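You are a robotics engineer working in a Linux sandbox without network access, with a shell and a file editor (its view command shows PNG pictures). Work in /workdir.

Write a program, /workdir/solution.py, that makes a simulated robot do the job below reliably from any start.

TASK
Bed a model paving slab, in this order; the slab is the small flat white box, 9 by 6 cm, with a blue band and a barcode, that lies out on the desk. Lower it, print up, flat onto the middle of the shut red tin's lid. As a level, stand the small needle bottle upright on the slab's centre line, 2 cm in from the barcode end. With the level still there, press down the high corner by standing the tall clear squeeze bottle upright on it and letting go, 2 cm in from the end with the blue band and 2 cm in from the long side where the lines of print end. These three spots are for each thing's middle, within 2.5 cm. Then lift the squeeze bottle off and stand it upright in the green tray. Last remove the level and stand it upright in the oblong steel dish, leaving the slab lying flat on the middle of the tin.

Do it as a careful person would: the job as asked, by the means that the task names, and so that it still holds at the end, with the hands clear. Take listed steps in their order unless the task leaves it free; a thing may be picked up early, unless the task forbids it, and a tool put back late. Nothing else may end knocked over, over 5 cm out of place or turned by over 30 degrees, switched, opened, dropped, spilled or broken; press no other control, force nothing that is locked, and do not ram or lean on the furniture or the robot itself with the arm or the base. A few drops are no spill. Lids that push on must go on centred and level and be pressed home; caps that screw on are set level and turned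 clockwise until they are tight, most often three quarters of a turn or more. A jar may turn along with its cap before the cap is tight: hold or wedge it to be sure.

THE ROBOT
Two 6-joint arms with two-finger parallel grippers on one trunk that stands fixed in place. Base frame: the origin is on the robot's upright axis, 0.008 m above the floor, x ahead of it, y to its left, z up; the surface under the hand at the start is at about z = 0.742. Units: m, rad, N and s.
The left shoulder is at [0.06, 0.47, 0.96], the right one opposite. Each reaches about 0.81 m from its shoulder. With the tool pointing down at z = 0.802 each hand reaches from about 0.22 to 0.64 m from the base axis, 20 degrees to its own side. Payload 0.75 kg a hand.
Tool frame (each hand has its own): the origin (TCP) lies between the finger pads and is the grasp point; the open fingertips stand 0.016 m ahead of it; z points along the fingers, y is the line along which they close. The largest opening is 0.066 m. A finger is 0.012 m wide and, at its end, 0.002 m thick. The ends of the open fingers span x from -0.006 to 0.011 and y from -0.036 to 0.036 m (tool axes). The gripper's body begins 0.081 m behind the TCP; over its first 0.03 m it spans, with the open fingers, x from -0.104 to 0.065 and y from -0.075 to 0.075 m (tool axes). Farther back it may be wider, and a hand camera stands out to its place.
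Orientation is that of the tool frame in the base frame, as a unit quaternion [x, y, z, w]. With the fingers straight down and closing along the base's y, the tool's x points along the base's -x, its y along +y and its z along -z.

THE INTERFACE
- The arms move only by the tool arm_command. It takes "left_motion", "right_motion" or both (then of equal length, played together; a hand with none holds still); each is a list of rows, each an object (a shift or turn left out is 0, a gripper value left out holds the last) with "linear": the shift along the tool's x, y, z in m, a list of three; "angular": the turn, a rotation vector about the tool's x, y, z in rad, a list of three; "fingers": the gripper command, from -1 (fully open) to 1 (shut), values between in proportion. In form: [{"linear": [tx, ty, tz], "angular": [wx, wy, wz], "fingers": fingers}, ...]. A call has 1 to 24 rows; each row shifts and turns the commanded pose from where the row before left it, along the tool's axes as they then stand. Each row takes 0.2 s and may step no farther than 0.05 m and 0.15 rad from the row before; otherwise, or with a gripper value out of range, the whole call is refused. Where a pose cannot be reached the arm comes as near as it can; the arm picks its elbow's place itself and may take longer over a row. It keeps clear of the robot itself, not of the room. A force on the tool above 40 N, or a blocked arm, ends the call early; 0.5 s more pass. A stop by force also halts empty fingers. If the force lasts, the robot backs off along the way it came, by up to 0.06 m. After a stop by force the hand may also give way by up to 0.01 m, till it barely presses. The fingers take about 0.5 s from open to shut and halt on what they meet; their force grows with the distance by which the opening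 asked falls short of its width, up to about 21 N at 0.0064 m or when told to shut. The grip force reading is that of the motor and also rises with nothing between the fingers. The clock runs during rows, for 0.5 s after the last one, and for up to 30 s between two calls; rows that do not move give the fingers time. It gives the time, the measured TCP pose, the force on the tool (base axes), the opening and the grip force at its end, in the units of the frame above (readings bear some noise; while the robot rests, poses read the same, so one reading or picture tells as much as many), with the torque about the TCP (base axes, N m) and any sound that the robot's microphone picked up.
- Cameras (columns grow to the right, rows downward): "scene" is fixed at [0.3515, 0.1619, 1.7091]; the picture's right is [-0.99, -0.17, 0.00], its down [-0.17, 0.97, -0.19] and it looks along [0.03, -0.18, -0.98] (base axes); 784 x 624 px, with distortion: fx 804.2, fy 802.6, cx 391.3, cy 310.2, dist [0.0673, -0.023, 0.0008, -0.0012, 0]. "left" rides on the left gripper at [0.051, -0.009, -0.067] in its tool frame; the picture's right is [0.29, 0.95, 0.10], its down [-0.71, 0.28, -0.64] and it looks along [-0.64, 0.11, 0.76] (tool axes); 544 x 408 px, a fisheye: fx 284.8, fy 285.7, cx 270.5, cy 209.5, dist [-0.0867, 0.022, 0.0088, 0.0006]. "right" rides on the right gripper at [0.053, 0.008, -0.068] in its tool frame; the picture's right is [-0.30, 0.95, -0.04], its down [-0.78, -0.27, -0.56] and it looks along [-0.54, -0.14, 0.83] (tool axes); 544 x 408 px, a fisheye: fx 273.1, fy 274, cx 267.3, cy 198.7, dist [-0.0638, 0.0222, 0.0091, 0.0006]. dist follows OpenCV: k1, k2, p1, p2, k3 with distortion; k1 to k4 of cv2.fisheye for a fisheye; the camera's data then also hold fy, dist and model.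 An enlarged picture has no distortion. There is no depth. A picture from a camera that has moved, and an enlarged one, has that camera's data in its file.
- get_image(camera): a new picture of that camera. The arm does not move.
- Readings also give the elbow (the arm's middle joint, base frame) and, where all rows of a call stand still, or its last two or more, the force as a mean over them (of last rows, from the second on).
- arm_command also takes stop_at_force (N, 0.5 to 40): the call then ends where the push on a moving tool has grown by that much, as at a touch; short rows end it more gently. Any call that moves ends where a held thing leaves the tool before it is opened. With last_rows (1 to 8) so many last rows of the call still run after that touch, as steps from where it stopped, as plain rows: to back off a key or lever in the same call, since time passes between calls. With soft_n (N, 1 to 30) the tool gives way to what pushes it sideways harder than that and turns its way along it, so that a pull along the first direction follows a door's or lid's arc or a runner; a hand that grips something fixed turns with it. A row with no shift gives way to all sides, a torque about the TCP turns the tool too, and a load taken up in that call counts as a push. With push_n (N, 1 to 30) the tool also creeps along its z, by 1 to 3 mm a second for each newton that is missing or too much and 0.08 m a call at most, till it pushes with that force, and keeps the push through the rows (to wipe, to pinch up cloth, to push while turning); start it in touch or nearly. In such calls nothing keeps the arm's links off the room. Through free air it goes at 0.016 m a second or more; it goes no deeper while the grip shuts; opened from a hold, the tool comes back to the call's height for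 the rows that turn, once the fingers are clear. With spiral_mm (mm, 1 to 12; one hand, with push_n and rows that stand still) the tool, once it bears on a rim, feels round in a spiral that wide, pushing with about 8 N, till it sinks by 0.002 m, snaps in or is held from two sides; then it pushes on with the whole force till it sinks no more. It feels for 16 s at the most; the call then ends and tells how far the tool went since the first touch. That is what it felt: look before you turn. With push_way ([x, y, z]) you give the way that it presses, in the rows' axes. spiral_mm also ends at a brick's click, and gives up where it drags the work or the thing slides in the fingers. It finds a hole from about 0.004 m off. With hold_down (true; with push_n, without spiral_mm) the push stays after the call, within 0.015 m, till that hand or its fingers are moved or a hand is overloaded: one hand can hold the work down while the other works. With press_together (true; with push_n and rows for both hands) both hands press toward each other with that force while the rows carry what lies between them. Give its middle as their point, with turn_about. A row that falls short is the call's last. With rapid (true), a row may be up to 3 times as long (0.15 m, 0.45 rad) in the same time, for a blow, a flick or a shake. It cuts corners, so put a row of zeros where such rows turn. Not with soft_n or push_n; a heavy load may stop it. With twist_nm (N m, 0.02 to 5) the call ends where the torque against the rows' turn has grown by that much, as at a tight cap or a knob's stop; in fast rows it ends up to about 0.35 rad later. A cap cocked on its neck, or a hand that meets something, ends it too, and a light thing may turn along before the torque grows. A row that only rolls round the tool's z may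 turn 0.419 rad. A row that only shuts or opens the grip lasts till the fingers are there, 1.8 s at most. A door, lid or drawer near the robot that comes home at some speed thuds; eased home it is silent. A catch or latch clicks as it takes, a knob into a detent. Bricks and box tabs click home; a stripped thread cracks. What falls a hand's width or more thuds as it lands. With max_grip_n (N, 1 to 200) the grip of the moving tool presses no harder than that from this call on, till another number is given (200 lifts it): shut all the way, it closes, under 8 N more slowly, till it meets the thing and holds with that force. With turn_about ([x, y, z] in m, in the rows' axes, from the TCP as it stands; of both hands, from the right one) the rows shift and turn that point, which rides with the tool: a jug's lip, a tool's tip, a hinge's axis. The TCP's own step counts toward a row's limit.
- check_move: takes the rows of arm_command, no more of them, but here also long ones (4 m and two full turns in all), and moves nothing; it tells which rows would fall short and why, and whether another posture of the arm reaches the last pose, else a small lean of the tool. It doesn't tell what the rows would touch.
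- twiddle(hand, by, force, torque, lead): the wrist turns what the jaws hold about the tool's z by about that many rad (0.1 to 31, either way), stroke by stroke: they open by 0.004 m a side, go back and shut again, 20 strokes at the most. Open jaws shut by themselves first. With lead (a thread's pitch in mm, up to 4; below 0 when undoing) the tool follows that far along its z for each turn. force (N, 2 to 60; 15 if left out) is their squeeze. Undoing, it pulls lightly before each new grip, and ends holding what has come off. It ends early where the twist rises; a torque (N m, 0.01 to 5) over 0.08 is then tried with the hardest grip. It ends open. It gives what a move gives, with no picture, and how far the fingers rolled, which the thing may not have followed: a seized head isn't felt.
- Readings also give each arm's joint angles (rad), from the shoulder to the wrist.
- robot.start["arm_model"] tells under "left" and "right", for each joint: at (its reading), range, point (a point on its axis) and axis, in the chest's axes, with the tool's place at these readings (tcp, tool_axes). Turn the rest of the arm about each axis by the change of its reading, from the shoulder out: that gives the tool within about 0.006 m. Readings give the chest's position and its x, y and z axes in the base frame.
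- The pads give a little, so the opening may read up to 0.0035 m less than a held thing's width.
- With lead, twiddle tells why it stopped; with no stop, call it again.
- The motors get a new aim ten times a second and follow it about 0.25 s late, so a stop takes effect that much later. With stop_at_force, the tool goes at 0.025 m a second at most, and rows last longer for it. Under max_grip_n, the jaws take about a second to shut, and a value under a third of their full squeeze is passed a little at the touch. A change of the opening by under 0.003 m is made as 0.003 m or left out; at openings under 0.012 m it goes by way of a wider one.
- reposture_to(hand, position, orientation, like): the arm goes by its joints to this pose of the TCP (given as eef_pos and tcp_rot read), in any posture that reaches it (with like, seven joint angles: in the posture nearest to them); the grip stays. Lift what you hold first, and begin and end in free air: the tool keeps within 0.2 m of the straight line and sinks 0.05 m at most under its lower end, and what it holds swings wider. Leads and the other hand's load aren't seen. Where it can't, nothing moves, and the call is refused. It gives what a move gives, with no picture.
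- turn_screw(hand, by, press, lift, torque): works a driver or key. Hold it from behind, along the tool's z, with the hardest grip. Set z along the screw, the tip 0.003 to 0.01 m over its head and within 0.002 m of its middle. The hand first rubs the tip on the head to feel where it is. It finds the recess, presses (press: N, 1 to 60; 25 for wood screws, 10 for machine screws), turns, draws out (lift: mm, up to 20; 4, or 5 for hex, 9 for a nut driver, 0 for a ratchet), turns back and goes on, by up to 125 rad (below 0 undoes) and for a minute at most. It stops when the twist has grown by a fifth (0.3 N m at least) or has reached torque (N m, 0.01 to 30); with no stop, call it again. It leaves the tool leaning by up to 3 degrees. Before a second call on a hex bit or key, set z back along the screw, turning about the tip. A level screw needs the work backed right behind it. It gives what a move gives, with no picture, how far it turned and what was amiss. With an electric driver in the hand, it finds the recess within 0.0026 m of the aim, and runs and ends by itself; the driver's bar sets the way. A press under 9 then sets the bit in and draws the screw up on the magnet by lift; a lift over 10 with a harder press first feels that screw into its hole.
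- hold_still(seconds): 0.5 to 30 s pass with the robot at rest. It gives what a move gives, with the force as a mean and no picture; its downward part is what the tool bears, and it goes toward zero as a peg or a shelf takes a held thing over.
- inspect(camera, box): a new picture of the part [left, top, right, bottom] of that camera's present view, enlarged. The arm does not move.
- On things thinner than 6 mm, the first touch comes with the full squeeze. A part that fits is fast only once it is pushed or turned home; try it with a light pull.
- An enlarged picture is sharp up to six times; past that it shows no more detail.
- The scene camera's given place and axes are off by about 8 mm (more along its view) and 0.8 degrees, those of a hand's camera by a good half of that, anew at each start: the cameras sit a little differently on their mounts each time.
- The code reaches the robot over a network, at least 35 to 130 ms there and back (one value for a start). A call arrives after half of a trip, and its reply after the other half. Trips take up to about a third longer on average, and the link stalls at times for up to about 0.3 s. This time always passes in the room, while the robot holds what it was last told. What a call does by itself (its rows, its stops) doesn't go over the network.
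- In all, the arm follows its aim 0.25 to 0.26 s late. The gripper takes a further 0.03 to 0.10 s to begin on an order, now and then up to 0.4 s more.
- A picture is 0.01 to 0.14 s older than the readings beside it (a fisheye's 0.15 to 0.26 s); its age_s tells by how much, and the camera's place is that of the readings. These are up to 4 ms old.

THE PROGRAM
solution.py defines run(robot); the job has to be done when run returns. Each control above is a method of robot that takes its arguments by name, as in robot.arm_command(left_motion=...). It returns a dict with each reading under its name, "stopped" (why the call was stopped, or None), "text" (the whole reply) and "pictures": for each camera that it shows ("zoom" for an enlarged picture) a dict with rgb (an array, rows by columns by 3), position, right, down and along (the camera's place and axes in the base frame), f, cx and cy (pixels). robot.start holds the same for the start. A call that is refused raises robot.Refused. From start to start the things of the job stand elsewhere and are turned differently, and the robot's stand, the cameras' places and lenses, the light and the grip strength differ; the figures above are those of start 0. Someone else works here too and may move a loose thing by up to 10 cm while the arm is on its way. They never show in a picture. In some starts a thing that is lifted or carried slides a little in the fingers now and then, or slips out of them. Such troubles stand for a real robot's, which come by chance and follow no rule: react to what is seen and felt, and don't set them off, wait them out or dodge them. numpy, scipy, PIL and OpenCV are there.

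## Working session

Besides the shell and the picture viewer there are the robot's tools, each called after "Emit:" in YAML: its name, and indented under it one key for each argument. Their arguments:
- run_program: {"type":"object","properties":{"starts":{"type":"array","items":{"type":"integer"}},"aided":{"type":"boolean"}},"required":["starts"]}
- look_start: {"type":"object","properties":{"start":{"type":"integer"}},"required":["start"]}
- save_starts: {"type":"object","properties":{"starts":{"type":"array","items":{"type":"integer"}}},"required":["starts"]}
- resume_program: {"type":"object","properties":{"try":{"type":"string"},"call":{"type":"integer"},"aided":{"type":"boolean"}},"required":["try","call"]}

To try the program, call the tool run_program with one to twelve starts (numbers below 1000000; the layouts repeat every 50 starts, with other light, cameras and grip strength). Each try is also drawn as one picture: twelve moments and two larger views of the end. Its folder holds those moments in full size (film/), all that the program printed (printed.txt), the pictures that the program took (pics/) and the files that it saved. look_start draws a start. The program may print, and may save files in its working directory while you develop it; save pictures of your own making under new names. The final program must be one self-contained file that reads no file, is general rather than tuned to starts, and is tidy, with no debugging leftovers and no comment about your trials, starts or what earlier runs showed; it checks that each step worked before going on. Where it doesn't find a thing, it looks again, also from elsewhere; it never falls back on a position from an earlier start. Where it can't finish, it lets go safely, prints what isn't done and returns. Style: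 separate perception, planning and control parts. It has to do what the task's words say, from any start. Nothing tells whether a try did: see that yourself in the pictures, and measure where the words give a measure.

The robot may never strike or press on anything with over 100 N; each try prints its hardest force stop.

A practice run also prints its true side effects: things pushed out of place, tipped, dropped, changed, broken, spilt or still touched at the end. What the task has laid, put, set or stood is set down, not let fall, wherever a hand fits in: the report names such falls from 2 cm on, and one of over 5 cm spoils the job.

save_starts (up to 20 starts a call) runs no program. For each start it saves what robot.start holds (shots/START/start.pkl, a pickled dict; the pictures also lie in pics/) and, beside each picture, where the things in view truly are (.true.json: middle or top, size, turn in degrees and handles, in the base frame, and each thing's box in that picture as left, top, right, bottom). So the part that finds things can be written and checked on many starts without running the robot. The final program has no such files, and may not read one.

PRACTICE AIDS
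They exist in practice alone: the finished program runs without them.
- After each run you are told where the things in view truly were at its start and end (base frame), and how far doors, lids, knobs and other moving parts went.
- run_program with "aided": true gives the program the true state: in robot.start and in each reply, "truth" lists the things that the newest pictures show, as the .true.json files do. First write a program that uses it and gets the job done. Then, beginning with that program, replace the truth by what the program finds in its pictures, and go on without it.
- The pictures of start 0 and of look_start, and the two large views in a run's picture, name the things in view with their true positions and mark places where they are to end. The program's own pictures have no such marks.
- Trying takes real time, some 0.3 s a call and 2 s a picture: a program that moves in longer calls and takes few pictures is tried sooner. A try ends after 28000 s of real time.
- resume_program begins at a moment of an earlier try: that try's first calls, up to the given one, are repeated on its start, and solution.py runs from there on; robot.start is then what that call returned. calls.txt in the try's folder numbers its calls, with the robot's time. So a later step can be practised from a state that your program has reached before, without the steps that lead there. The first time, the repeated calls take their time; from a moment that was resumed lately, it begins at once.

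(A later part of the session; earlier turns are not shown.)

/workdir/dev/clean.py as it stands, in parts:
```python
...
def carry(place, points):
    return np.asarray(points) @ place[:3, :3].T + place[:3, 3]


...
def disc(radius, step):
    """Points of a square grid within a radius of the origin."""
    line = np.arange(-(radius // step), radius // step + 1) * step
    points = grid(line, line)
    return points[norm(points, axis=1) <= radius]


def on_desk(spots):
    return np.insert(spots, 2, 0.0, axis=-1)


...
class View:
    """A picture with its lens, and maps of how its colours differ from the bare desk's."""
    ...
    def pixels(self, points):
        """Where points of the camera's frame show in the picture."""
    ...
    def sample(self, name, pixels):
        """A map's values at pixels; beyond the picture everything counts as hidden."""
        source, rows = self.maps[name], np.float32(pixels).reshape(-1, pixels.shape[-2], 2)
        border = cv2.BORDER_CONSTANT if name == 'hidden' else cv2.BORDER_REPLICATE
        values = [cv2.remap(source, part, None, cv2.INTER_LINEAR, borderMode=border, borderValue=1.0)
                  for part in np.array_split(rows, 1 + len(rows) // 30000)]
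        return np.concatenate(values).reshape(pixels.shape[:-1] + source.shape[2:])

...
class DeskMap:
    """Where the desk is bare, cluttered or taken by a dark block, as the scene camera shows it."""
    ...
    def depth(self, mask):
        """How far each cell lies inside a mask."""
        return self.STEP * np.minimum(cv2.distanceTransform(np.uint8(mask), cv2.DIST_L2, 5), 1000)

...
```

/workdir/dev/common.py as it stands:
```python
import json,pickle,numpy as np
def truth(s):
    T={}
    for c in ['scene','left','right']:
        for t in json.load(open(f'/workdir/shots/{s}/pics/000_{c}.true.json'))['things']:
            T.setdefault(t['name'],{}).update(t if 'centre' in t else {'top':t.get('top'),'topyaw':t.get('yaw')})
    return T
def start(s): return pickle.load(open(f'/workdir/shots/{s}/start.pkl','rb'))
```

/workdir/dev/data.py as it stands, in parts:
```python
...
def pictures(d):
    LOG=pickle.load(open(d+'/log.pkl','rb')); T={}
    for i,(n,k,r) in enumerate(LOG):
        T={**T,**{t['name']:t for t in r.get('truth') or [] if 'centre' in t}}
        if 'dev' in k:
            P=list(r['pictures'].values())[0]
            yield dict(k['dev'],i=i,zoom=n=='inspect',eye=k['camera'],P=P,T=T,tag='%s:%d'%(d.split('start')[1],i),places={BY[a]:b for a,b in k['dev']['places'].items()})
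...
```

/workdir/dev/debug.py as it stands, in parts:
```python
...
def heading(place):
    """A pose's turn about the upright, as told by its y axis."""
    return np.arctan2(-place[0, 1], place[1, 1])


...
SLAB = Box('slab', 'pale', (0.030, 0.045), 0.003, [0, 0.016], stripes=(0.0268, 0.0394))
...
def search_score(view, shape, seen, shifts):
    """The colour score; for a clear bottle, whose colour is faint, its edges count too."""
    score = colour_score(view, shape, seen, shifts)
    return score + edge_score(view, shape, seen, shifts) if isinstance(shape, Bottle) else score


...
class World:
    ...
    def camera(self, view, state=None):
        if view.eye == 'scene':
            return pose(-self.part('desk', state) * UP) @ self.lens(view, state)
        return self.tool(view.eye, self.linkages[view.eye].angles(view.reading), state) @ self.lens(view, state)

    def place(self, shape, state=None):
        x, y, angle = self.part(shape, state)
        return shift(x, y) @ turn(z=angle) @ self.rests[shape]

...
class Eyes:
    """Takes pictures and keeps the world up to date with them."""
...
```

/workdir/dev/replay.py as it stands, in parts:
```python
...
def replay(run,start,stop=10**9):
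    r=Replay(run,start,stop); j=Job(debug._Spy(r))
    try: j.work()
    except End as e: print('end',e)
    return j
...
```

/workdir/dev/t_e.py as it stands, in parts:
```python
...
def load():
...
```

```bash
cd /workdir && cat dev/tr; ls runs/024_start164 runs/024_start164/pics | head -30; head -c 3500 runs/024_start164/trace.txt
```

```text
#!/bin/bash
# tr run start from to [pattern-to-drop]
awk -v a=$3 -v b=$4 '$1>=a && $1<=b' /workdir/runs/$(printf %03d $1)_start$2/trace.txt | grep -v "${5:-zzzz}" | sed -E 's/^ *([0-9]+) +[0-9.]+ +/\1 /; s/, /,/g' | cut -c1-150
runs/024_start164:
calls.txt
film
film.png
log.pkl
pics
printed.txt
solution.py
trace.txt

runs/024_start164/pics:
000_left.json
000_left.png
000_right.json
000_right.png
000_scene.json
000_scene.png
004_scene.json
004_scene.png
005_zoom.json
005_zoom.png
006_zoom.json
006_zoom.png
007_zoom.json
007_zoom.png
008_zoom.json
008_zoom.png
009_zoom.json
009_zoom.png
010_zoom.json
  1    4.7     go l err [-0.8, -1.5, 0.1] q [-4, 11, -8, 4, 4, -8] z 238.7
  2    9.4     go r err [1.3, 1.1, -1.0] q [-5, 8, -3, -2, 2, -2] z 237.7
  4    9.4    see scene red 0.92/1.00 S=-0
  4    9.4   ADOPT red tin [459.7, 95.4, 0.0] yaw 155
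  5    9.4    see scene gre 0.99/1.00 S=-0
  5    9.4   ADOPT green tray [623.8, 242.1, 0.0] yaw 72
 11    9.4    see scene ste 0.96/1.00 S=-0
 11    9.4   ADOPT steel dish [374.8, -154.5, 0.0] yaw 73
 12    9.4    see scene squ 0.96/1.00 S=0
 12    9.4   ADOPT squeeze bottle [415.9, 264.7, 0.0] yaw -0
 13    9.4    see scene nee 0.87/1.00 S=0
 13    9.4   ADOPT needle bottle [459.7, -222.7, 0.0] yaw 107
 13    9.4 survey missing ['slab'] desk 0.7521 red[-3, -4] gre[-2, -4] ste[-2, -5] squ[-3, -4] nee[-2, -6]
 14    9.4    see scene red 0.96/1.00 gre 1.00/1.00 ste 0.89/1.00 S=4
 19    9.4 survey missing ['slab'] desk 0.7513 red[-2, -4] gre[-1, -2] ste[-1, -4] squ[-2, -2] nee[-1, -5]
 19    9.4 CALIBRATE red[-2, -4] gre[-1, -2] ste[-1, -4] squ[-2, -2] nee[-1, -5]
 21   25.4     go l err [-0.2, 0.8, 0.3] q [1, -2, 2, 0, 2, -1] z 220.3
 22   25.4    see left red 0.99/1.00 S=1
 22   25.4    see left ste 0.97/1.00 S=-0
 23   30.6     go l err [1.1, 1.1, -1.7] q [4, 1, 4, -1, -4, -2] z 218.3
 24   30.6    see left tip 0.92/1.00 tip 1.00/1.00 S=5
 24   30.6    see left red 0.97/0.88 S=1
 24   30.6    see left ste 0.93/1.00 S=-2
 25   35.3     go l err [2.3, 0.2, -0.0] q [4, -2, 3, 4, -2, -2] z 220.0
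 26   35.3    see left tip 1.00/1.00 tip 1.00/1.00 S=5
 26   35.3    see left ste 0.93/0.39 S=3
 27   39.4     go l err [-0.1, -1.9, -0.6] q [1, 10, -5, 1, -1, 3] z 240.3
 27   39.4 CALIBRATE red[-4, 1] gre[-3, 2] ste[-4, 0] squ[-4, 2] nee[-3, -1]
 29   45.7     go r err [-1.5, -0.7, 0.7] q [2, -3, 2, -1, 5, -1] z 220.7
 30   45.7    see right tip 0.88/1.00 tip 1.00/1.00 S=2
 30   45.7    see right ste 1.00/1.00 S=-0
 31   50.1     go r err [1.4, 1.5, 1.0] q [0, 1, -4, 0, -6, -2] z 221.2
 32   50.1    see right ste 1.00/0.62 S=1
 32   50.1    see right red 0.93/0.76 S=3
 33   53.8     go r err [-1.1, -1.7, -3.6] q [1, 0, 12, -3, -4, -1] z 216.4
 34   53.8    see right tip 1.00/1.00 tip 1.00/1.00 S=-0
 34   53.8    see right red 0.96/1.00 gre 0.91/1.00 ste 1.00/1.00 S=7
 35   59.5     go r err [-0.2, 1.0, -0.3] q [0, 8, -5, -1, 3, 0] z 241.8
 36   64.7     go l err [-0.7, -0.0, -0.9] q [-1, 5, -3, 0, 7, 2] z 219.1
 37   64.7    see left red 0.93/1.00 gre 0.96/0.34 S=-0
 38   69.8     go l err [1.0, -0.2, -1.1] q [2, 2, 2, 3, -2, 3] z 240.3
 39   74.8     go r err [-1.5, 0.9, -1.0] q [4, 2, 1, 1, 1, 5] z 219.0
 40   74.8    see right red 0.83/0.71 ste 1.00/1.00 S=4
 41   80.0     go r err [0.6, 2.2, 0.6] q [-3, 8, -8, -3, 2, -4] z 242.6
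 42   85.2     go l err [0.2, -0.5, -0.9] q [-1, 6, -3, 0, 2, 2] z 219.1
 43   85.2    see left red 0.73/0.39 gre 0.96/1.00 S=1
 44   90.3     go l err [1.1, -1.0, -1.8] q [3, 3, 4, 3, -8, 4] z 239.0
 45   95.7     go r err [-0.3, 1.3, -1.7] q [4, 7, -1, 1, 1, 3] z 218.3
 47  100.9     go r err [-1.6, 0.3, 2.6] q [3, -6, 2, 0, 3, -1] z 222.6
 48  100.9    see right red 0.92/0.47 gre 0.85/0.70 ste 1.00/0.89 S=1
 49  107.0     go r err [-0.3, 0.9, -1.9] q [0, 8, 0, 0, -4, -2] z 239.9
 51  113.9     go l err [0.2, 0.5, 1.1] q [1, -1, -2, 1, 2, 3] z 221.1
 52  113.9    see left red 0.97/0.83 gre 0.89/0.74 ste 0.98/0.68 S=7
 53  120.0     go l err [0.5, -0.1, -2.1] q [0, 5, 3, 2, -4, 1] z 238.8
 55  126.9     go r err [-0.5, 1.2, 1.8] q [2, 0, -7, 2, 6, -3] z 221.8
 56  126.9    se
```

```bash
cd /workdir && cat dev/data.py dev/replay.py; ls runs/024_start164/pics/*.png | head -40 | xargs -n1 basename | tr '\n' ' '
```

```text
import sys,time,glob; sys.path.insert(0,'/workdir/dev')
from common import *; from clean import *; from tile import tile
np.set_printoptions(precision=2,suppress=True,linewidth=200)
BY={s.name:s for s in THINGS}
TN={SLAB:'boxed charge port',TIN:'red battery tin',DISH:'steel parts dish',TRAY:'green ready tray',PRESS:'nozzle cap',LEVEL:'needle cap'}
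def pictures(d):
    LOG=pickle.load(open(d+'/log.pkl','rb')); T={}
    for i,(n,k,r) in enumerate(LOG):
        T={**T,**{t['name']:t for t in r.get('truth') or [] if 'centre' in t}}
        if 'dev' in k:
            P=list(r['pictures'].values())[0]
            yield dict(k['dev'],i=i,zoom=n=='inspect',eye=k['camera'],P=P,T=T,tag='%s:%d'%(d.split('start')[1],i),places={BY[a]:b for a,b in k['dev']['places'].items()})
def crop(view,c,half,size=320,marks=()):
    k=size/(2*half); M=np.array([[k,0,size/2-k*c[0]],[0,k,size/2-k*c[1]]])
    im=cv2.warpAffine(np.uint8(view.maps['rgb'][:,:,::-1]),M,(size,size),flags=cv2.INTER_CUBIC)
    for pts,col in marks:
        for p in pts: cv2.circle(im,tuple(np.int32(np.clip((M@[*p,1])*8,-1e5,1e5))),8,col,-1,cv2.LINE_AA,3)
    return im
import sys,pickle; sys.path.insert(0,'/workdir/dev')
import debug; from debug import *
np.set_printoptions(precision=3,suppress=True,linewidth=200)
class End(BaseException): pass
class Replay:
    Refused=ValueError
    def __init__(s,run,start,stop=10**9):
        s.L=pickle.load(open(f'/workdir/runs/{int(run):03d}_start{start}/log.pkl','rb')); s.start=s.L[0][2]; s.i=0; s.stop=stop
    def next(s,name):
        j=s.i+1
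        while j<len(s.L) and s.L[j][0]!=name and s.L[j][0]=='inspect': j+=1
        if j>=len(s.L) or j>s.stop or s.L[j][0]!=name: raise End(j,name)
        s.i=j; return s.L[j][2]
    def get_image(s,**k): return s.next('get_image')
    def arm_command(s,**k): return s.next('arm_command')
    def inspect(s,camera,box):
        j=s.i+1; c=[]
        while j<len(s.L) and s.L[j][0]=='inspect': c.append(j); j+=1
        if not c: raise End(s.i,'inspect')
        return s.L[min(c,key=lambda j:norm(np.subtract(s.L[j][1]['box'],box)))][2]
def replay(run,start,stop=10**9):
    r=Replay(run,start,stop); j=Job(debug._Spy(r))
    try: j.work()
    except End as e: print('end',e)
    return j
if __name__=='__main__':
    j=replay(*sys.argv[1:3],int(sys.argv[3])); print('\n'.join(l[:150] for l in debug._TXT[-int(sys.argv[4]):]))
000_left.png 000_right.png 000_scene.png 004_scene.png 005_zoom.png 006_zoom.png 007_zoom.png 008_zoom.png 009_zoom.png 010_zoom.png 011_zoom.png 012_zoom.png 014_zoom.png 015_zoom.png 016_scene.png 017_zoom.png 018_zoom.png 019_zoom.png 020_zoom.png 021_zoom.png 025_left.png 028_left.png 030_left.png 036_right.png 038_right.png 041_right.png 046_left.png 050_right.png 056_left.png 061_right.png 064_right.png 070_left.png 076_right.png 081_left.png 084_left.png 089_right.png 094_left.png 101_right.png 107_left.png 113_right.png 
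```

View /workdir/runs/024_start164/pics/004_scene.png

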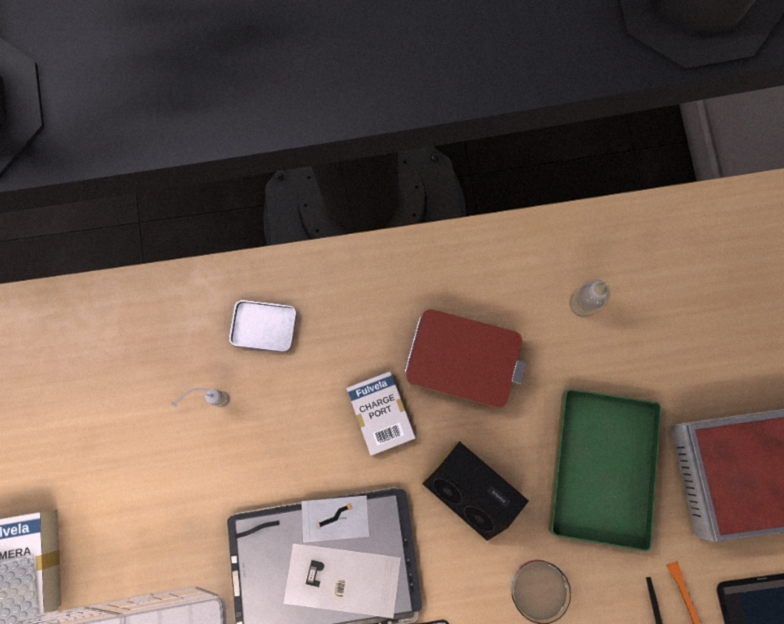

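```bash
cd /workdir && cat > dev/t_164.py <<'E'
from replay import *
import debug
def cand(self,view,shape,rest,spots,turns,count,_o=Eyes.candidates):
    r=_o(self,view,shape,rest,spots,turns,count)
    if shape is SLAB: print('cand',view.eye,len(spots),[(np.round(p[:3,3]*1000).tolist(),round(np.degrees(heading(p))),round(float(search_score(view,shape,inv(self.world.camera(view))@p,[(0,0,0)])[0]),2)) for p in r])
    return r
Eyes.candidates=cand
def near(self,view,shape,place,radius=0.014,_o=Eyes.near):
    r=_o(self,view,shape,place,radius)
    if shape is SLAB: print('  near',np.round(place[:3,3]*1000),r and (round(r.visible,2),round(r.support,2)))
    return r
Eyes.near=near
j=replay(24,164,45)
E
cd dev && OMP_NUM_THREADS=1 python t_164.py; sed -n 1,200p ../src/1_shapes.py
```

```text
cand scene 697 []
cand scene 5121 [([376.0, -148.0, 0.0], 162, 0.63), ([624.0, 72.0, 0.0], 132, 0.5), ([804.0, 380.0, 0.0], 0, 0.47), ([700.0, 396.0, 0.0], 0, 0.45), ([820.0, 368.0, 0.0], 90, 0.44)]
  near [ 376. -148.    0.] None
  near [ 376. -148.    0.] None
  near [624.  72.   0.] None
  near [624.  72.   0.] None
  near [804. 380.   0.] None
  near [804. 380.   0.] None
  near [700. 396.   0.] None
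  near [700. 396.   0.] None
  near [820. 368.   0.] None
  near [820. 368.   0.] None
cand scene 697 []
cand scene 4030 [([640.0, 84.0, 0.0], 138, 0.52), ([808.0, 384.0, 0.0], 0, 0.46), ([604.0, 72.0, 0.0], 42, 0.47), ([704.0, 396.0, 0.0], 0, 0.41), ([828.0, 260.0, 0.0], 24, 0.42)]
  near [640.  84.   0.] None
  near [640.  84.   0.] None
  near [808. 384.   0.] None
  near [808. 384.   0.] None
  near [604.  72.   0.] None
  near [604.  72.   0.] None
  near [704. 396.   0.] None
  near [704. 396.   0.] None
  near [828. 260.   0.] None
  near [828. 260.   0.] None
cand left 697 []
cand left 3424 []
cand right 697 [([498.0, 125.0, 38.0], 84, 0.46)]
  near [498. 125.  38.] None
  near [498. 125.  38.] None
cand right 3205 [([219.0, -80.0, 0.0], 90, 0.33)]
  near [219. -80.   0.] (np.float64(0.45), np.float64(0.71))
  near [219. -80.   0.] None
cand left 697 []
cand left 3088 []
cand right 697 [([501.0, 105.0, 38.0], 66, 0.49)]
  near [501. 105.  38.] None
  near [501. 105.  38.] None
cand right 3290 [([215.0, -223.0, 0.0], 90, 0.33)]
  near [ 215. -223.    0.] (np.float64(0.46), np.float64(0.72))
  near [ 215. -223.    0.] None
cand left 697 [([492.0, 68.0, 38.0], 126, 0.5)]
  near [492.  68.  38.] None
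  near [492.  68.  38.] None
cand left 3229 []
end (46, 'get_image')
"""Bed a model paving slab on the red tin, level it, press it and clear up.

Perception matches the outlines of the things in the pictures and fuses them in
one filter, which also calibrates the cameras and the arms. Planning picks an
arm, a grip and a path that keep clear of everything. Control drives the soft
joints by their readings. The job checks each step before it takes the next.

The world frame is the base frame, raised so that the desk lies at z = 0.
"""
from collections import Counter, namedtuple
from copy import copy

import cv2
import numpy as np
from numpy.linalg import inv, norm
from scipy.spatial.transform import Rotation


# =============================================================================
# Geometry: poses are 4 x 4 matrices
# =============================================================================

def pose(position=(0, 0, 0), rotation=None):
    matrix = np.eye(4)
    matrix[:3, 3] = position
    if rotation is not None:
        matrix[:3, :3] = rotation
    return matrix


def turn(x=0.0, y=0.0, z=0.0):
    """The pose that only turns, by this rotation vector."""
    return pose(rotation=cv2.Rodrigues(np.array([x, y, z], float))[0])


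def shift(x=0.0, y=0.0, z=0.0):
    return pose((x, y, z))


def nudge(change):
    """The pose of a shift and a rotation vector, six numbers in all."""
    return shift(*change[:3]) @ turn(*change[3:])


def spun(place, angle):
    """A pose turned about the upright through its own origin."""
    return pose(place[:3, 3], turn(z=angle)[:3, :3] @ place[:3, :3])


def carry(place, points):
    return np.asarray(points) @ place[:3, :3].T + place[:3, 3]


def rotation_vector(place):
    return Rotation.from_matrix(place[:3, :3]).as_rotvec()


def heading(place):
    """A pose's turn about the upright, as told by its y axis."""
    return np.arctan2(-place[0, 1], place[1, 1])


def settled(place, like):
    """A pose that rests like another one, but has the spot and the turn of this one."""
    change = place[:3, :3] @ like[:3, :3].T
    return spun(pose([*place[:2, 3], like[2, 3]], like[:3, :3]), heading(change))


def stands(place):
    return place[2, 2] > 0.9


def differ(first, second):
    """Whether two places are too far apart for one plan to suit both."""
    change = inv(first) @ second
    return norm(change[:3, 3]) > 0.015 or norm(rotation_vector(change)) > 0.35


def unit(vectors):
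    return vectors / np.maximum(norm(vectors, axis=-1, keepdims=True), 1e-12)


def circle(count):
    angles = np.arange(count) * 2 * np.pi / count
    return np.c_[np.cos(angles), np.sin(angles), np.zeros(count)]


def grid(*axes):
    return np.stack(np.meshgrid(*axes, indexing='ij'), -1).reshape(-1, len(axes))


def disc(radius, step):
    """Points of a square grid within a radius of the origin."""
    line = np.arange(-(radius // step), radius // step + 1) * step
    points = grid(line, line)
    return points[norm(points, axis=1) <= radius]


def on_desk(spots):
    return np.insert(spots, 2, 0.0, axis=-1)


def joined(first, second):
    """Signed distance to a solid from its signed distances along two square directions."""
    outside = np.hypot(np.maximum(first, 0), np.maximum(second, 0))
    return outside + np.minimum(np.maximum(first, second), 0)


UP = np.array([0.0, 0.0, 1.0])


# =============================================================================
# Shapes: each has its origin in the middle of its foot
# =============================================================================

def outward(points, tangents, sides, eye):
    """Directions that leave an outline squarely, as seen from the eye."""
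    normals = unit(np.cross(points - eye, tangents))
    return normals * np.sign(np.sum(normals * sides, axis=1, keepdims=True))


class Box:
    """A flat thing with an oblong rim; its sharp edges are rings at some heights and stripes at some y."""
    contrast, sure = 0.45, 0.7  # how far its colour stands out; the share of its edges that must show

    def __init__(self, name, colour, half, corner, rings, stripes=(), floor=None, sheen=1.0):
        self.name, self.colour = name, colour
        self.half, self.corner, self.rings = np.array(half), corner, rings
        self.width, self.height, self.grip_height = 2 * min(half), max(rings), max(rings) / 2
        self.floor = floor or self.height  # where things stand on or in it
        self.blur = 0.0008 if floor else 0.0003  # either edge of a thin wall may be the one that shows
        self.sheen = sheen  # a side that is seen at a smaller sine than this takes on the desk's colour
        straight, bent = np.repeat(circle(4).round(), 16, axis=0), np.delete(circle(16), slice(0, 16, 4), axis=0)
        along = np.tile(np.linspace(-1, 1, 16), 4)[:, None] * np.cross(UP, straight)
        bent = bent if corner > 0.004 else bent[:0]
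        self.sides = np.r_[straight, bent]
        self.rim = np.r_[straight + along, np.sign(bent)] * [*(self.half - corner), 0] + corner * self.sides
        self.stripes = grid(np.linspace(-0.9, 0.9, 10) * half[0], stripes, [self.height])
        self.body = self.hull = np.r_[self.rim, self.rim + self.height * UP]

    def outline(self, eye):
        """Points and normals where its colour ends; fewer on the near sides, where that is less sure."""
        facing = np.sum(unit(eye - self.rim) * self.sides, axis=1)
        points = self.rim + (facing[:, None] < self.sheen) * self.height * UP
        kept = np.arange(len(points)) % np.where(facing < 0.05, 2, 4) == 1
        return points[kept], outward(points, np.cross(UP, self.sides), self.sides, eye)[kept]

    def edges(self, eye):
        """Points and normals of the sharp edges that show from the eye."""
        facing = np.sum((eye - self.rim) * self.sides, axis=1) > 0
        shown = [facing | (z == self.height) for z in self.rings]
        points = np.concatenate([self.rim[part] + z * UP for part, z in zip(shown, self.rings)] + [self.stripes])
        sides = np.concatenate([self.sides[part] for part in shown] + [unit(self.stripes * [0, 1, 0])])
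        return points, outward(points, np.cross(UP, sides), sides, eye)

    def beside(self, points):
        """Level distance of points from the footprint."""
        over = np.abs(points[..., :2]) - self.half + self.corner
        return joined(over[..., 0], over[..., 1]) - self.corner

    def distance(self, points):
        beside = self.beside(points)
        wall = joined(np.abs(beside), points[..., 2] - self.height)
        return np.minimum(wall, joined(beside, points[..., 2] - self.floor))


class Bottle:
    """A round thing with a profile of (height, radius) in mm; at the creases it shows rings."""
    colour, contrast, sure, blur = 'pale', 0.22, 0.58, 0.0003

    def __init__(self, name, profile, creases, grip_height, tether=()):
        self.levels, self.radii = np.transpose(profile) / 1000
        self.name, self.creases, self.grip_height = name, creases, grip_height
        self.tether = np.reshape(tether, (-1, 3)) / 1000
        self.width, self.height = 2 * self.radii.max(), self.levels[-1]
        self.body = np.concatenate([circle(12) * radius + z * UP for z, radius in zip(self.levels, self.radii)])
        self.hull = np.r_[self.body, self.tether]
        self.lying = shift(z=self.width / 2) @ turn(y=np.pi / 2)

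    def outline(self, eye):
        """Points and normals where its colour ends, without the thin spout."""
        points, normals = self.edges(eye)
        kept = self.misses(points + 0.001 * normals, eye, -0.1) & (points[:, 2] <= self.levels[self.creases[-1]])
        return points[kept][::2], normals[kept][::2]

    def edges(self, eye):
        """Points and normals of the flanks and rings that show from the eye."""
        levels, radii, spacing = self.levels, self.radii, self.height / 60
        flanks = radii[:-1] + np.diff(radii) / np.diff(levels) * (eye[2] - levels[:-1])
        horizons = np.r_[1e3 * eye[2], flanks, 1e3 * (self.height - eye[2])]  # a face shows from beyond its horizon
        away, found = np.hypot(*eye[:2]), []
        for index, (z, radius) in enumerate(zip(levels, radii)):
            sides = circle(int(2 * np.pi * radius / spacing))
            below, above = sides @ eye > horizons[index:index + 2, None]
            sides = sides[(below != above) | (above & (index in self.creases))]
            found.append([sides * radius + z * UP, np.cross(UP, sides), sides])
            if index and abs(horizons[index]) < away:
                for angle in np.arctan2(eye[1], eye[0]) + np.arccos(horizons[index] / away) * np.array([-1, 1]):
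                    side = np.array([np.cos(angle), np.sin(angle), 0])
                    foot, top = (side * radii[end] + levels[end] * UP for end in (index - 1, index))
```

```bash
cd /workdir && sed -n 200,250p src/1_shapes.py; cat dev/firsts.py dev/t_rank.py; cat > dev/t_164b.py <<'E'
from data import *
ps=[p for p in pictures('/workdir/runs/024_start164') if not p['zoom']]
ims=[]
for p in [ps[0]]+[q for q in ps if q['eye']!='scene'][5:7]:
    v=View(p['P'],p['eye'])
    ims+= [cv2.resize(np.uint8(v.maps['rgb'][:,:,::-1]),(544,408)), cv2.resize(cv2.applyColorMap(np.uint8(np.clip(v.maps['pale']*100+100,0,255)),cv2.COLORMAP_JET),(544,408))]
    if p['eye']=='scene':
        for n,(x,y) in dict(slab=(372,422),slab2=(400,425),desk=(330,400),desk2=(430,420),dish=(262,325)).items(): print(n,v.maps['rgb'][y-2:y+3,x-2:x+3].mean((0,1)),{k:round(float(v.maps[k][y-2:y+3,x-2:x+3].mean()),2) for k in ('pale','red','dark')})
cv2.imwrite('/workdir/view/a.png',np.vstack([np.hstack(ims[i:i+2]) for i in (0,2,4)]))
E
cd dev && OMP_NUM_THREADS=1 python t_164b.py
```

```text
                    foot, top = (side * radii[end] + levels[end] * UP for end in (index - 1, index))
                    count = int(norm(np.cross(top - foot, unit(eye - top))) / spacing + 0.5)
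                    found.append(np.broadcast_arrays(np.linspace(foot, top, 2 * count + 1)[1::2], top - foot, side))
        points, tangents, sides = np.concatenate(found, axis=1)
        normals = outward(points, tangents, sides, eye)
        kept = self.misses(points + 0.0005 * normals, eye, 0.002)
        return points[kept], normals[kept]

    def misses(self, points, eye, start):
        """Whether the lines from the points to the eye pass by the bottle, from start metres on."""
        past = unit(eye - points)[:, None] * np.arange(start, 0.1, 0.002)[:, None]
        x, y, z = np.moveaxis(points[:, None] + past, -1, 0)
        return np.all(np.hypot(x, y) >= np.interp(z, self.levels, self.radii, 0, 0), axis=1)

    def beside(self, points):
        return norm(points[..., :2], axis=-1) - self.width / 2

    def distance(self, points):
        beside = norm(points[..., None, :2], axis=-1) - np.maximum(self.radii[:-1], self.radii[1:])
        body = joined(beside, np.maximum(self.levels[:-1] - points[..., 2:], points[..., 2:] - self.levels[1:]))
        return np.concatenate([body, norm(points[..., None, :] - self.tether, axis=-1)], -1).min(axis=-1)


SLAB = Box('slab', 'pale', (0.030, 0.045), 0.003, [0, 0.016], stripes=(0.0268, 0.0394))
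TIN = Box('red tin', 'red', (0.049, 0.065), 0.0116, [0.038], sheen=0.33)
DISH = Box('steel dish', 'pale', (0.0396, 0.0296), 0.0105, [0.012], floor=0.001)
TRAY = Box('green tray', 'green', (0.0596, 0.0896), 0.009, [0.020], floor=0.0015, sheen=0.33)
LEVEL = Bottle('needle bottle', [(0, 9.1), (1.5, 10.1), (32, 10.1), (38.7, 8.3), (39, 8.2), (52.2, 8.2), (54.5, 3),
                                 (62.8, 1.4), (62.9, 0.6), (77, 0.6)], creases=(4, 5), grip_height=0.025,
               tether=[(-4, 12, 42), (-12, 17.5, 40.5), (-20, 21, 38), (-30, 21.5, 32.5), (-40, 20, 27),
                       (-49, 19, 21.5), (-56, 19, 16)])
PRESS = Bottle('squeeze bottle', [(0, 18), (3, 19), (59, 19), (67, 16.5), (74.9, 8), (75, 10.2), (88.2, 10.2),
                                  (88.3, 7.7), (94.7, 3.3), (115, 1.3)], creases=(5, 6, 7), grip_height=0.044)
THINGS = (TIN, TRAY, SLAB, DISH, PRESS, LEVEL)

FULL_OPENING = 0.066
FINGERTIPS = np.array([0.0035, 0.0, 0.016])  # midway between the fingers' ends, in the tool frame


class Fingertip:
    """The outline of one open finger's end as the hand's camera sees it, in the tool frame."""
    colour, contrast, blur = 'dark', 0.6, 0.0003

    def __init__(self, side):
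        back = np.linspace(0.002, 0.022, 10)[:, None]
        outer, inner, mirror = np.array([0.21, 0.39, -1]), np.array([-0.19, 0, -1]), [1, side, 1]
        self.points = np.r_[[0.0086, 0.036, 0.016] + back * outer,
                            np.linspace([0.0066, 0.0337, 0.016], [0.0006, 0.0337, 0.016], 5),
                            [-0.0014, 0.0337, 0.016] + back * inner] * mirror
        self.tangents = np.repeat([outer, [1, 0, 0], inner], (10, 5, 10), axis=0) * mirror
        self.sides = np.repeat([[0, 1, 0], UP, [-1, 0, 0]], (10, 5, 10), axis=0) * mirror
import pickle,sys,glob,os
out=pickle.load(open('dev/firsts.pkl','rb')) if os.path.exists('dev/firsts.pkl') else {}
for d in sorted(glob.glob('runs/0[1-9]*_start*')):
    s=d.split('start')[1]
    if s in out or int(d[5:8])<12: continue
    try: L=pickle.load(open(d+'/log.pkl','rb'))
    except Exception: continue
    for n,k,r in L:
        if n=='get_image' and k['camera']=='scene' and 'dev' in k and r.get('truth'):
            out[s]=(r['pictures']['scene'],k['dev'],r['truth']); break
    del L
pickle.dump(out,open('dev/firsts.pkl','wb')); print(len(out))
import pickle,sys; sys.path.insert(0,'dev')
from clean import *
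F=pickle.load(open('dev/firsts.pkl','rb'))
def mk(c,w):
    def f(view,shape,seen,shifts):
        shape.contrast=c
        s=colour_score(view,shape,seen,shifts)
        return s if not w else (s+w*edge_score(view,shape,seen,shifts))
    return f
V=[(.22,0),(.1,0),(.22,1),(.1,1)]
M={}
for s,(P,dev,T) in list(F.items())[int(sys.argv[1])::2]:
    v=View(P,'scene'); cam=dev['camera']; D=DeskMap(v,cam); T={t['name']:t for t in T if 'centre' in t}
    off=dev['places']['red tin'][:2,3]-T['red battery tin']['centre'][:2]
    for sh,nm in((PRESS,'squeeze bottle'),(LEVEL,'needle cap')):
        if sh.name in dev['places']: true=dev['places'][sh.name][:2,3]
        else: true=T[nm]['centre'][:2]+off
        sp=D.likely_spots(sh); sp=sp[np.minimum(norm(sp-[.06,.47],axis=1),norm(sp-[.06,-.47],axis=1))<.85]
        for o in (TIN,TRAY,SLAB,DISH): sp=sp[o.beside(carry(inv(dev['places'][o.name]),on_desk(sp)))>sh.width/3]
        row=[]
        for c,w in V:
            f=mk(c,w); C=scan(v,cam,sh,f,np.eye(4),sp,(0,),30,.02)
            sc=[f(v,sh,inv(cam)@p,[(0,0,0)])[0] for p in C]; ok=[norm(p[:2,3]-true)<.018 for p in C]
            row.append((ok.index(True),sc[ok.index(True)]-[x for x,o in zip(sc,ok) if not o][:5][-1]) if any(ok) else (99,-1))
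        M[s,sh.name]=row
        if max(r[0] for r in row)>1: print(s,sh.name,['%d %.2f'%r for r in row])
for n in (PRESS.name,LEVEL.name):
    A=np.array([v for k,v in M.items() if k[1]==n]); print(n,'meanrank',A[:,:,0].mean(0).round(2),'minmargin',A[:,:,1].min(0).round(2),'mean',A[:,:,1].mean(0).round(2))
slab [214.72 199.88 210.2 ] {'pale': 0.55, 'red': -0.11, 'dark': -0.36}
slab2 [225.16 212.04 224.24] {'pale': 0.55, 'red': -0.12, 'dark': -0.41}
desk [199.92 160.44 130.84] {'pale': 0.04, 'red': -0.0, 'dark': -0.12}
desk2 [162.56 128.52 103.08] {'pale': -0.02, 'red': 0.01, 'dark': 0.09}
dish [243.28 229.88 248.8 ] {'pale': 0.61, 'red': -0.12, 'dark': -0.5}
```

View /workdir/view/a.png

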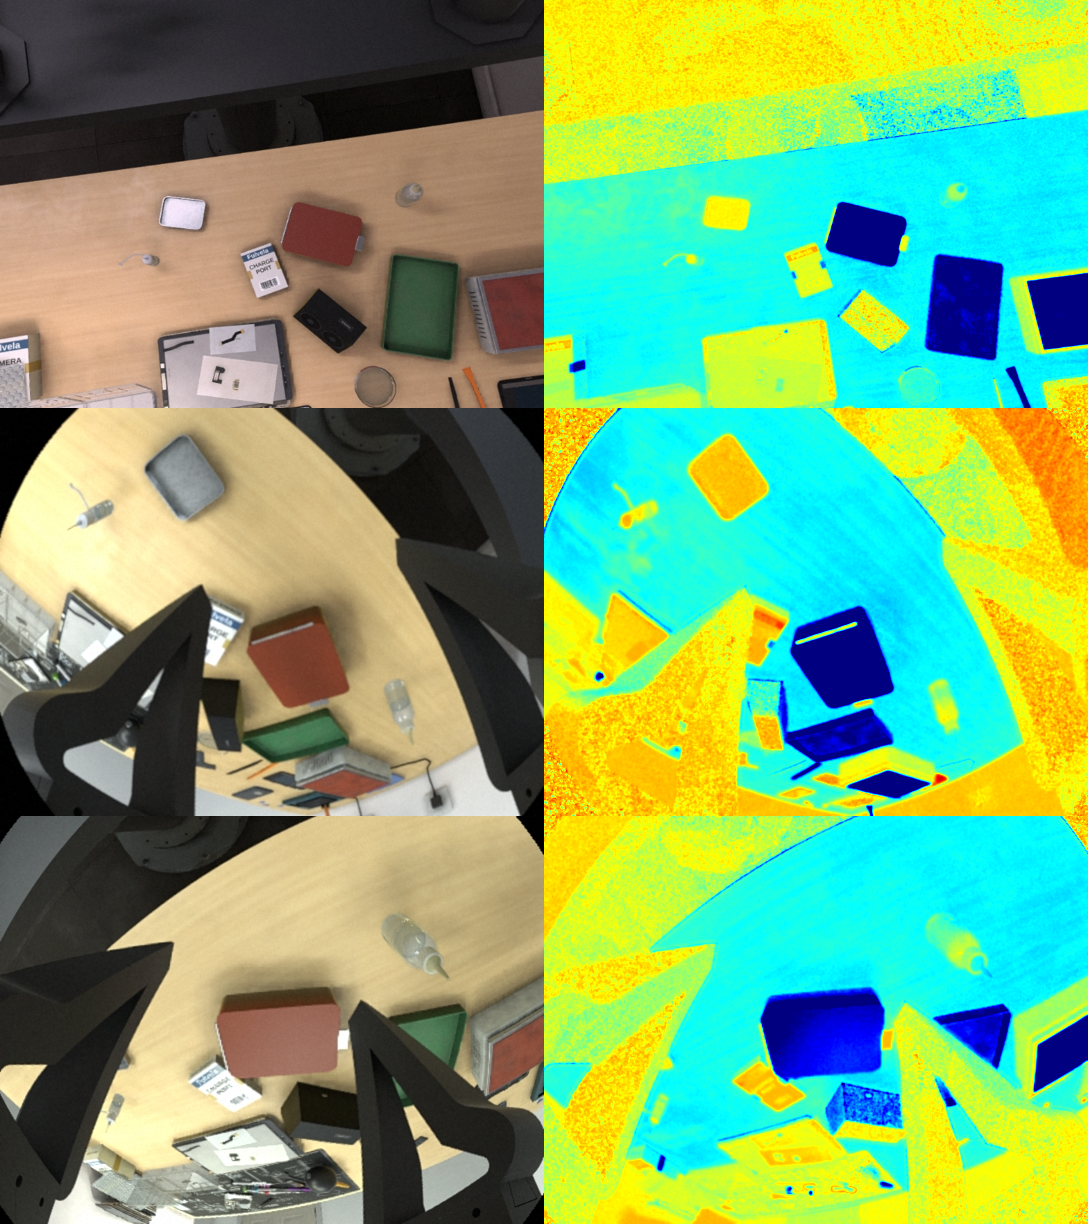

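```bash
cd /workdir && OMP_NUM_THREADS=1 python dev/firsts.py && cat > dev/t_pale.py <<'E'
import pickle,sys; sys.path.insert(0,'dev')
from clean import *
np.set_printoptions(precision=2,suppress=True,linewidth=200)
F=pickle.load(open('dev/firsts.pkl','rb')); R=[]
for s,(P,dev,T) in F.items():
    v=View(P,'scene'); cam=dev['camera']; D=DeskMap(v,cam); T={t['name']:t for t in T if 'centre' in t}
    off=dev['places']['red tin'][:2,3]-T['red battery tin']['centre'][:2]
    def val(c,r,z=0,name='pale'): return v.sample(name,v.pixels(carry(inv(cam),np.insert(c+disc(r,.002),2,z,axis=1))))
    sl=val(T['boxed charge port']['centre'][:2]+off,.024,.016); di=val(T['steel parts dish']['centre'][:2]+off,.02)
    px=v.pixels(carry(inv(cam),on_desk(D.spots))); pale,red,dark,hid=[v.sample(n,px) for n in('pale','red','dark','hidden')]
    x,y=D.spots[...,0],D.spots[...,1]
    work=(D.depth(D.top)>.02)&(x<.62)&(abs(y)<.4)&(hid==0)&(abs(red)<.25)&(dark<.9)
    dk=pale[work&(D.depth(pale<np.percentile(sl,10)*.8)>.02)]
    p=v.maps['pale']; 
    R.append([int(s),*np.percentile(sl,[5,50]),*np.percentile(di,[5,50]),*np.percentile(dk,[90,99]),np.median(p[p>.3]),np.median(p[(p>.3)&(v.maps['dark']<.5)]),np.median(val(T['boxed charge port']['centre'][:2]+off,.024,.016,'red'))])
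R=np.array(R); print('start slab5 slab50 dish5 dish50 desk90 desk99 allneutral brightneutral red')
print(R[np.argsort(R[:,2])][[0,1,2,3,4,5,6,7,8,9,-3,-2,-1]]); print(R[np.argsort(-R[:,6])][:8]); print(len(R),R.mean(0),R.std(0))
for k in (7,8): 
    Q=R[:,1:7]/R[:,k:k+1]; print(Q.min(0),Q.max(0),Q.std(0))
E
OMP_NUM_THREADS=1 python dev/t_pale.py; cat src/4_plan.py
```

```text
59

# =============================================================================
# Planning
# =============================================================================

Plan = namedtuple('Plan', 'cost hand opening grip place')  # grip: the tool's pose in the frame of the thing
NO_PLAN = Plan(np.inf, None, None, None, None)
Gaps = namedtuple('Gaps', 'bottles boxes blocks clutter plate')

HOVER = 0.11  # how far back along its fingers a hand starts and ends its way to a thing
OPENINGS = {SLAB: FULL_OPENING, PRESS: FULL_OPENING, LEVEL: 0.046}
DRAG_OPENING = 0.024


def pointing_down(yaw, lean):
    """The tool's orientation with its camera looking toward yaw and its fingers tipped that way by lean."""
    return turn(z=yaw) @ turn(y=np.pi - lean)


def shortfall(value, wanted, scale):
    """A cost that grows as a value falls below the wanted one."""
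    return (max(0.0, wanted - value) / scale) ** 2


class Planner:
    """Chooses arms, grips, places and routes among the things as they stand now."""
    BLOCK_HEIGHT, CLUTTER_HEIGHT = 0.125, 0.07
    PLATE_CORNER = np.array([0.12, 0.125, -0.127])  # from the left shoulder

    def __init__(self, world, arms, shunned):
        self.world, self.arms, self.places = world, arms, world.places()
        self.shunned = shunned  # the hands and poses with which something has gone wrong
        self.stances = {}

    def gaps(self, points, moving=None):
        """How near points come to the bottles, the flat things, dark blocks, other clutter and the robot."""
        gaps = {Bottle: 1.0, Box: 1.0}
        for shape, place in self.places.items():
            if shape is not moving:
                gaps[type(shape)] = min(gaps[type(shape)], shape.distance(carry(inv(place), points)).min())
        blocks, clutter = (joined(self.world.desk.gap(kind, points) - 0.004, points[:, 2] - height).min()
                           for kind, height in (('block', self.BLOCK_HEIGHT), ('clutter', self.CLUTTER_HEIGHT)))
        return Gaps(gaps[Bottle], gaps[Box], blocks, clutter, self.plate_gap(points))

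    def plate_gap(self, points):
        """How near points come to the plate on which the arms stand."""
        corner = carry(self.world.stand('left'), self.arms['left'].linkage.shoulder + self.PLATE_CORNER)
        x, y, z = (np.c_[points[:, 0], np.abs(points[:, 1]), points[:, 2]] - corner).T
        return joined(joined(x, y), z).min()

    def stance_cost(self, hand, opening, shape, tool):
        """What it costs to bring an open hand along its fingers to a pose; infinite if it can't be done."""
        key = hand, opening, shape, np.int32(np.round(tool * 2000)).tobytes()
        if key not in self.stances:
            self.stances[key] = self.posture_cost(hand, tool)
            if np.isfinite(self.stances[key]):
                self.stances[key] += self.crowding_cost(hand, opening, shape, tool) + 3 * sum(
                    other == hand and not differ(failed, tool) for other, failed in self.shunned)
        return self.stances[key]

    def posture_cost(self, hand, tool):
        postures = [self.world.angles(hand, each) for each in (tool, tool @ shift(z=-0.05), shift(z=0.035) @ tool)]
        if not all(map(self.arms[hand].linkage.allows, postures)):
            return np.inf
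        _, _, elbow, twist, wrist, roll = np.transpose(postures)
        return (shortfall(elbow.min(), 0.9, 0.25) + shortfall(wrist.min(), 0.6, 0.25) + abs(twist[0])
                + 0.15 * roll[0] ** 2 + shortfall(-abs(roll[0]), -2.4, 0.25))

    def crowding_cost(self, hand, opening, shape, tool):
        points = hand_points(self.arms[hand].lens, opening)
        body = carry(tool, points[points[:, 2] < -0.05])[:, 2].min()
        swept = np.concatenate([carry(tool @ shift(z=-back), points) for back in (0.004, 0.02, 0.045, 0.075)])
        gaps = self.gaps(swept, shape)
        if body < 0.006 or gaps.bottles < 0.003 or gaps.boxes < -0.006 or gaps.plate < 0.006:
            return np.inf
        sight_line = np.linspace(tool, tool @ shift(z=-HOVER) @ self.arms[hand].lens, 12)[:, :3, 3]
        return (shortfall(gaps.bottles, 0.025, 0.007) + shortfall(gaps.boxes, 0.006, 0.002)
                + shortfall(gaps.blocks, 0.025, 0.008) + shortfall(gaps.clutter, 0.015, 0.012)
                + shortfall(gaps.plate, 0.035, 0.007) + shortfall(self.plate_gap(sight_line), 0.03, 0.012)
                + shortfall(body, 0.03, 0.012))

    def grips(self, shape, place):
        """The ways to hold a thing, with what speaks against each."""
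        leans, offsets, height = np.radians(np.arange(-30, 41, 10)), [0], shape.grip_height
        if shape is SLAB:
            yaws, offsets = [-np.pi / 2, np.pi / 2], [0, -0.01, 0.01, -0.02, 0.02]
        elif stands(place):
            yaws = np.radians(np.arange(0, 360, 15))
        else:  # a lying bottle is taken aslant, so that the hand can stand it up, and clear of its tether
            yaws = np.arctan2(place[2, 1], place[2, 0]) + np.array([0, np.pi])
            leans, height = np.radians([-45, -40, 50, 55, 60, 90]), height - 0.012
        for yaw, lean, offset in grid(yaws, leans, offsets):
            grip = shift(0, offset, height) @ pointing_down(yaw, lean)
            tilt = np.arccos(np.clip(-(place @ grip)[2, 2], -1, 1))
            if tilt < 1:
                room = (height if stands(place) else shape.width / 2) - 0.003 - 0.005 * np.sin(tilt)
                depth = min(0.012, room / np.cos(tilt))
                yield (tilt / 0.4) ** 2 + (offset / 0.012) ** 2, grip @ pose(depth * UP - FINGERTIPS)

    def takes(self, shape, place):
        """The plans that pick a thing up at a place."""
        plans, opening = [], OPENINGS[shape]
        for cost, grip in self.grips(shape, place):
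            for hand, arm in self.arms.items():
                total = cost + self.stance_cost(hand, opening, shape, place @ grip)
                if isinstance(shape, Bottle) and np.isfinite(total):
                    total += shortfall(shape.distance(carry(grip, hand_points(arm.lens, opening))).min(), 0.013, 0.004)
                plans.append(Plan(total, hand, opening, grip, place))
        return [plan for plan in plans if np.isfinite(plan.cost)]

    def goals(self, shape, places, start):
        """Each of the places in all useful turns, with what speaks against each."""
        goals = []
        for cost, place in places:
            for angle in np.radians(np.arange(-15, 16, 7.5) if shape is SLAB else np.arange(0, 360, 15)):
                goal = spun(place, heading(start) - heading(place) + angle)
                gaps = self.gaps(carry(goal, shape.hull), shape)
                total = cost + shortfall(gaps.bottles, 0.015, 0.004) + shortfall(gaps.blocks, 0.015, 0.008)
                if shape is SLAB:
                    total += (angle / 0.2) ** 2
                if shape is LEVEL:
                    total += self.tether_cost(goal)
                goals.append((total, goal))
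        return sorted(goals, key=lambda goal: goal[0])

    def tether_cost(self, place):
        """The needle bottle's stiff tether has to clear the flat things and leave the slab's blue end free."""
        knots = carry(place, LEVEL.tether)
        cost = shortfall(self.gaps(knots, LEVEL).boxes, 0.012, 0.008)
        if SLAB in self.places:
            spot = carry(self.places[SLAB], [*PRESS_SPOT, SLAB.height])
            cost += shortfall(norm(knots[-1] - spot), 0.11, 0.025)
        return cost

    def best(self, shape, takes, goals):
        """The cheapest plan that brings a thing, taken in one of these ways, to one of the goals."""
        best = NO_PLAN
        for take in sorted(takes, key=lambda plan: plan.cost):
            for cost, goal in goals:
                if take.cost + cost >= best.cost:
                    break
                total = take.cost + cost + self.stance_cost(take.hand, take.opening, shape, goal @ take.grip)
                if total < best.cost:
                    best = take._replace(cost=total, place=goal)
        return best

    def free_places(self, shape, start, hands, count=5):
        """Roomy places on the bare desk within easy reach of these hands, each with its cost."""
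        desk = self.world.desk
        spots = desk.spots[::5, ::5].reshape(-1, 2)
        spots = on_desk(spots[desk.gap('room', spots) > 0.03])
        room = np.min([desk.gap('room', spots)] + [other.beside(carry(inv(place), spots))
                                                   for other, place in self.places.items() if other is not shape], 0)
        reach = np.max([np.abs(self.arms[hand].linkage.reach(spots) - 0.42) for hand in hands], axis=0)
        chosen = []
        for index in np.argsort(np.maximum(reach, 0.1) - 2 * np.minimum(room, 0.08)):
            if room[index] > shape.width / 2 + 0.025 and all(norm(spots[index] - spot) > 0.05 for spot in chosen):
                chosen.append(spots[index])
            if len(chosen) == count:
                break
        rests = [(4, np.eye(4))]
        if not stands(start):  # a lying bottle may have to be turned on the desk before it can be stood up
            rests.append((8, shape.lying @ turn(z=np.arctan2(start[2, 1], -start[2, 0]))))
        return [(cost, pose(spot) @ rest) for cost, rest in rests for spot in chosen]

    def nearest_hand(self, spot):
        return min(self.arms, key=lambda hand: self.arms[hand].linkage.reach(spot))

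    def lookout(self, hand, spot, side=0.0):
        """The pose from which a hand looks down at a spot, or toward it, turned aside by an angle."""
        linkage = self.arms[hand].linkage
        x, y = spot[:2] - linkage.shoulder[:2]
        return (shift(*linkage.shoulder[:2], 0.22) @ turn(z=np.arctan2(y, x))
                @ shift(np.clip(linkage.reach(spot) - 0.04, 0.3, 0.5)) @ pointing_down(side, 0))

    def tour(self, start):
        """Spots all over the desk, from a starting spot outward."""
        desk = self.world.desk
        spots = desk.spots[::40, ::40][desk.top[::40, ::40] > 0]
        spots = [spot for spot in spots if self.arms[self.nearest_hand(spot)].linkage.reach(spot) < 0.65]
        return sorted([start, *spots], key=lambda spot: norm(spot - start))

    def transfer(self, shape, places):
        """The plan that brings a thing to one of the places, or else to a stop on the way there."""
        start = self.places[shape]
        takes, goals = self.takes(shape, start), self.goals(shape, places, start)
        best = self.best(shape, takes, goals)
        if takes and goals and best.cost > min(plan.cost for plan in takes) + 8:
            hands = [self.nearest_hand(end[:3, 3]) for end in (start, places[0][1])]
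            for stop in self.free_places(shape, start, hands):
                first = self.best(shape, takes, self.goals(shape, [stop], start))
                if first.cost < best.cost:
                    total = first.cost + self.best(shape, self.takes(shape, first.place), goals).cost
                    best = first._replace(cost=total) if total < best.cost else best
        return best

    def take_cost(self, shape, place):
        return min((plan.cost for plan in self.takes(shape, place)), default=np.inf)

    def drag(self):
        """The plan that drags the slab, under the fingertips, out of a spot that is too tight to grip it in."""
        start = self.places[SLAB]
        tight = self.take_cost(SLAB, start) - 6
        if tight < 0:
            return NO_PLAN
        least, goals = np.minimum(self.gaps(carry(start, SLAB.hull), SLAB), 0.008) - 0.002, []
        for offset in on_desk(disc(0.076, 0.015)):
            way = carry(start, SLAB.hull) + np.linspace(0, offset, 5)[:, None]
            if self.world.desk.gap('room', way[-1]).min() > 0 and all(self.gaps(np.concatenate(way), SLAB) > least):
                lack = np.maximum(np.subtract(Gaps(0.05, 0.025, 0.06, 0.03, 0.09), self.gaps(way[-1], SLAB)), 0)
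                goals.append((norm(lack) + 0.1 * norm(offset), pose(offset) @ start))
        goals = [(self.take_cost(SLAB, goal), goal) for _, goal in sorted(goals, key=lambda goal: goal[0])[:6]]
        holds = []
        for yaw, lean, offset in grid(np.radians(np.arange(0, 360, 30)), [-0.35, 0, 0.35], [-0.02, 0, 0.02]):
            grip = shift(0, offset, SLAB.height) @ pointing_down(yaw, lean) @ pose(-FINGERTIPS)
            holds += [Plan(abs(lean) + 20 * abs(offset) + self.stance_cost(hand, DRAG_OPENING, SLAB, start @ grip),
                           hand, DRAG_OPENING, grip, start) for hand in self.arms]
        plan = self.best(SLAB, holds, sorted(goals, key=lambda goal: goal[0]))
        return plan if plan.cost < tight else NO_PLAN

    def delivery(self, arm, places):
        """The plan that brings what an arm holds to one of the places."""
        goals = self.goals(arm.load, places, arm.tool @ arm.held)
        return self.best(arm.load, [Plan(0, arm.hand, OPENINGS[arm.load], inv(arm.held), None)], goals)

    def route(self, arm, goal):
        """Legs of joint angles that lead up, across over everything in the way, and down to a pose."""
        start, points, margin = arm.tool, hand_points(arm.lens, arm.opening), 0.05
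        if arm.load:
            slid = inv(start) @ shift(z=-arm.load.height / 4) @ start @ arm.held
            points, margin = np.r_[points, carry(arm.held, arm.load.hull), carry(slid, arm.load.hull)], 0.02

        def rise(end, height):
            lifts = np.linspace(0, max(0.0, height - end[2, 3]), 6)
            return np.array([arm.angles_for(shift(z=lift) @ end) for lift in lifts])

        lowest = min(max(start[2, 3], goal[2, 3]), 0.3)
        for height in np.arange(lowest, 0.31, 0.01):
            up, down = rise(start, height), rise(goal, height)[::-1]
            across = np.linspace(up[-1], down[0], 25)
            swept = np.concatenate([carry(self.world.tool(arm.hand, angles), points) for angles in across])
            if min(swept[:, 2].min(), *self.gaps(swept)) > margin:
                break
        return [up, across, down]
Traceback (most recent call last):
  File "/workdir/dev/t_pale.py", line 9, in <module>
    sl=val(T['boxed charge port']['centre'][:2]+off,.024,.016); di=val(T['steel parts dish']['centre'][:2]+off,.02)
                                                                       ~^^^^^^^^^^^^^^^^^^^^
KeyError: 'steel parts dish'
```

```bash
cd /workdir && sed -i "s/di=val(T\['steel parts dish'\]\['centre'\]\[:2\]+off,.02)/di=val(dev['places']['steel dish'][:2,3],.02)/" dev/t_pale.py && OMP_NUM_THREADS=1 python dev/t_pale.py
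```

```text
Traceback (most recent call last):
  File "/workdir/dev/t_pale.py", line 15, in <module>
    R.append([int(s),*np.percentile(sl,[5,50]),*np.percentile(di,[5,50]),*np.percentile(dk,[90,99]),np.median(p[p>.3]),np.median(p[(p>.3)&(v.maps['dark']<.5)]),np.median(val(T['boxed charge port']['centre'][:2]+off,.024,.016,'red'))])
                                                                          ~~~~~~~~~~~~~^^^^^^^^^^^^
IndexError: index -1 is out of bounds for axis 0 with size 0
```

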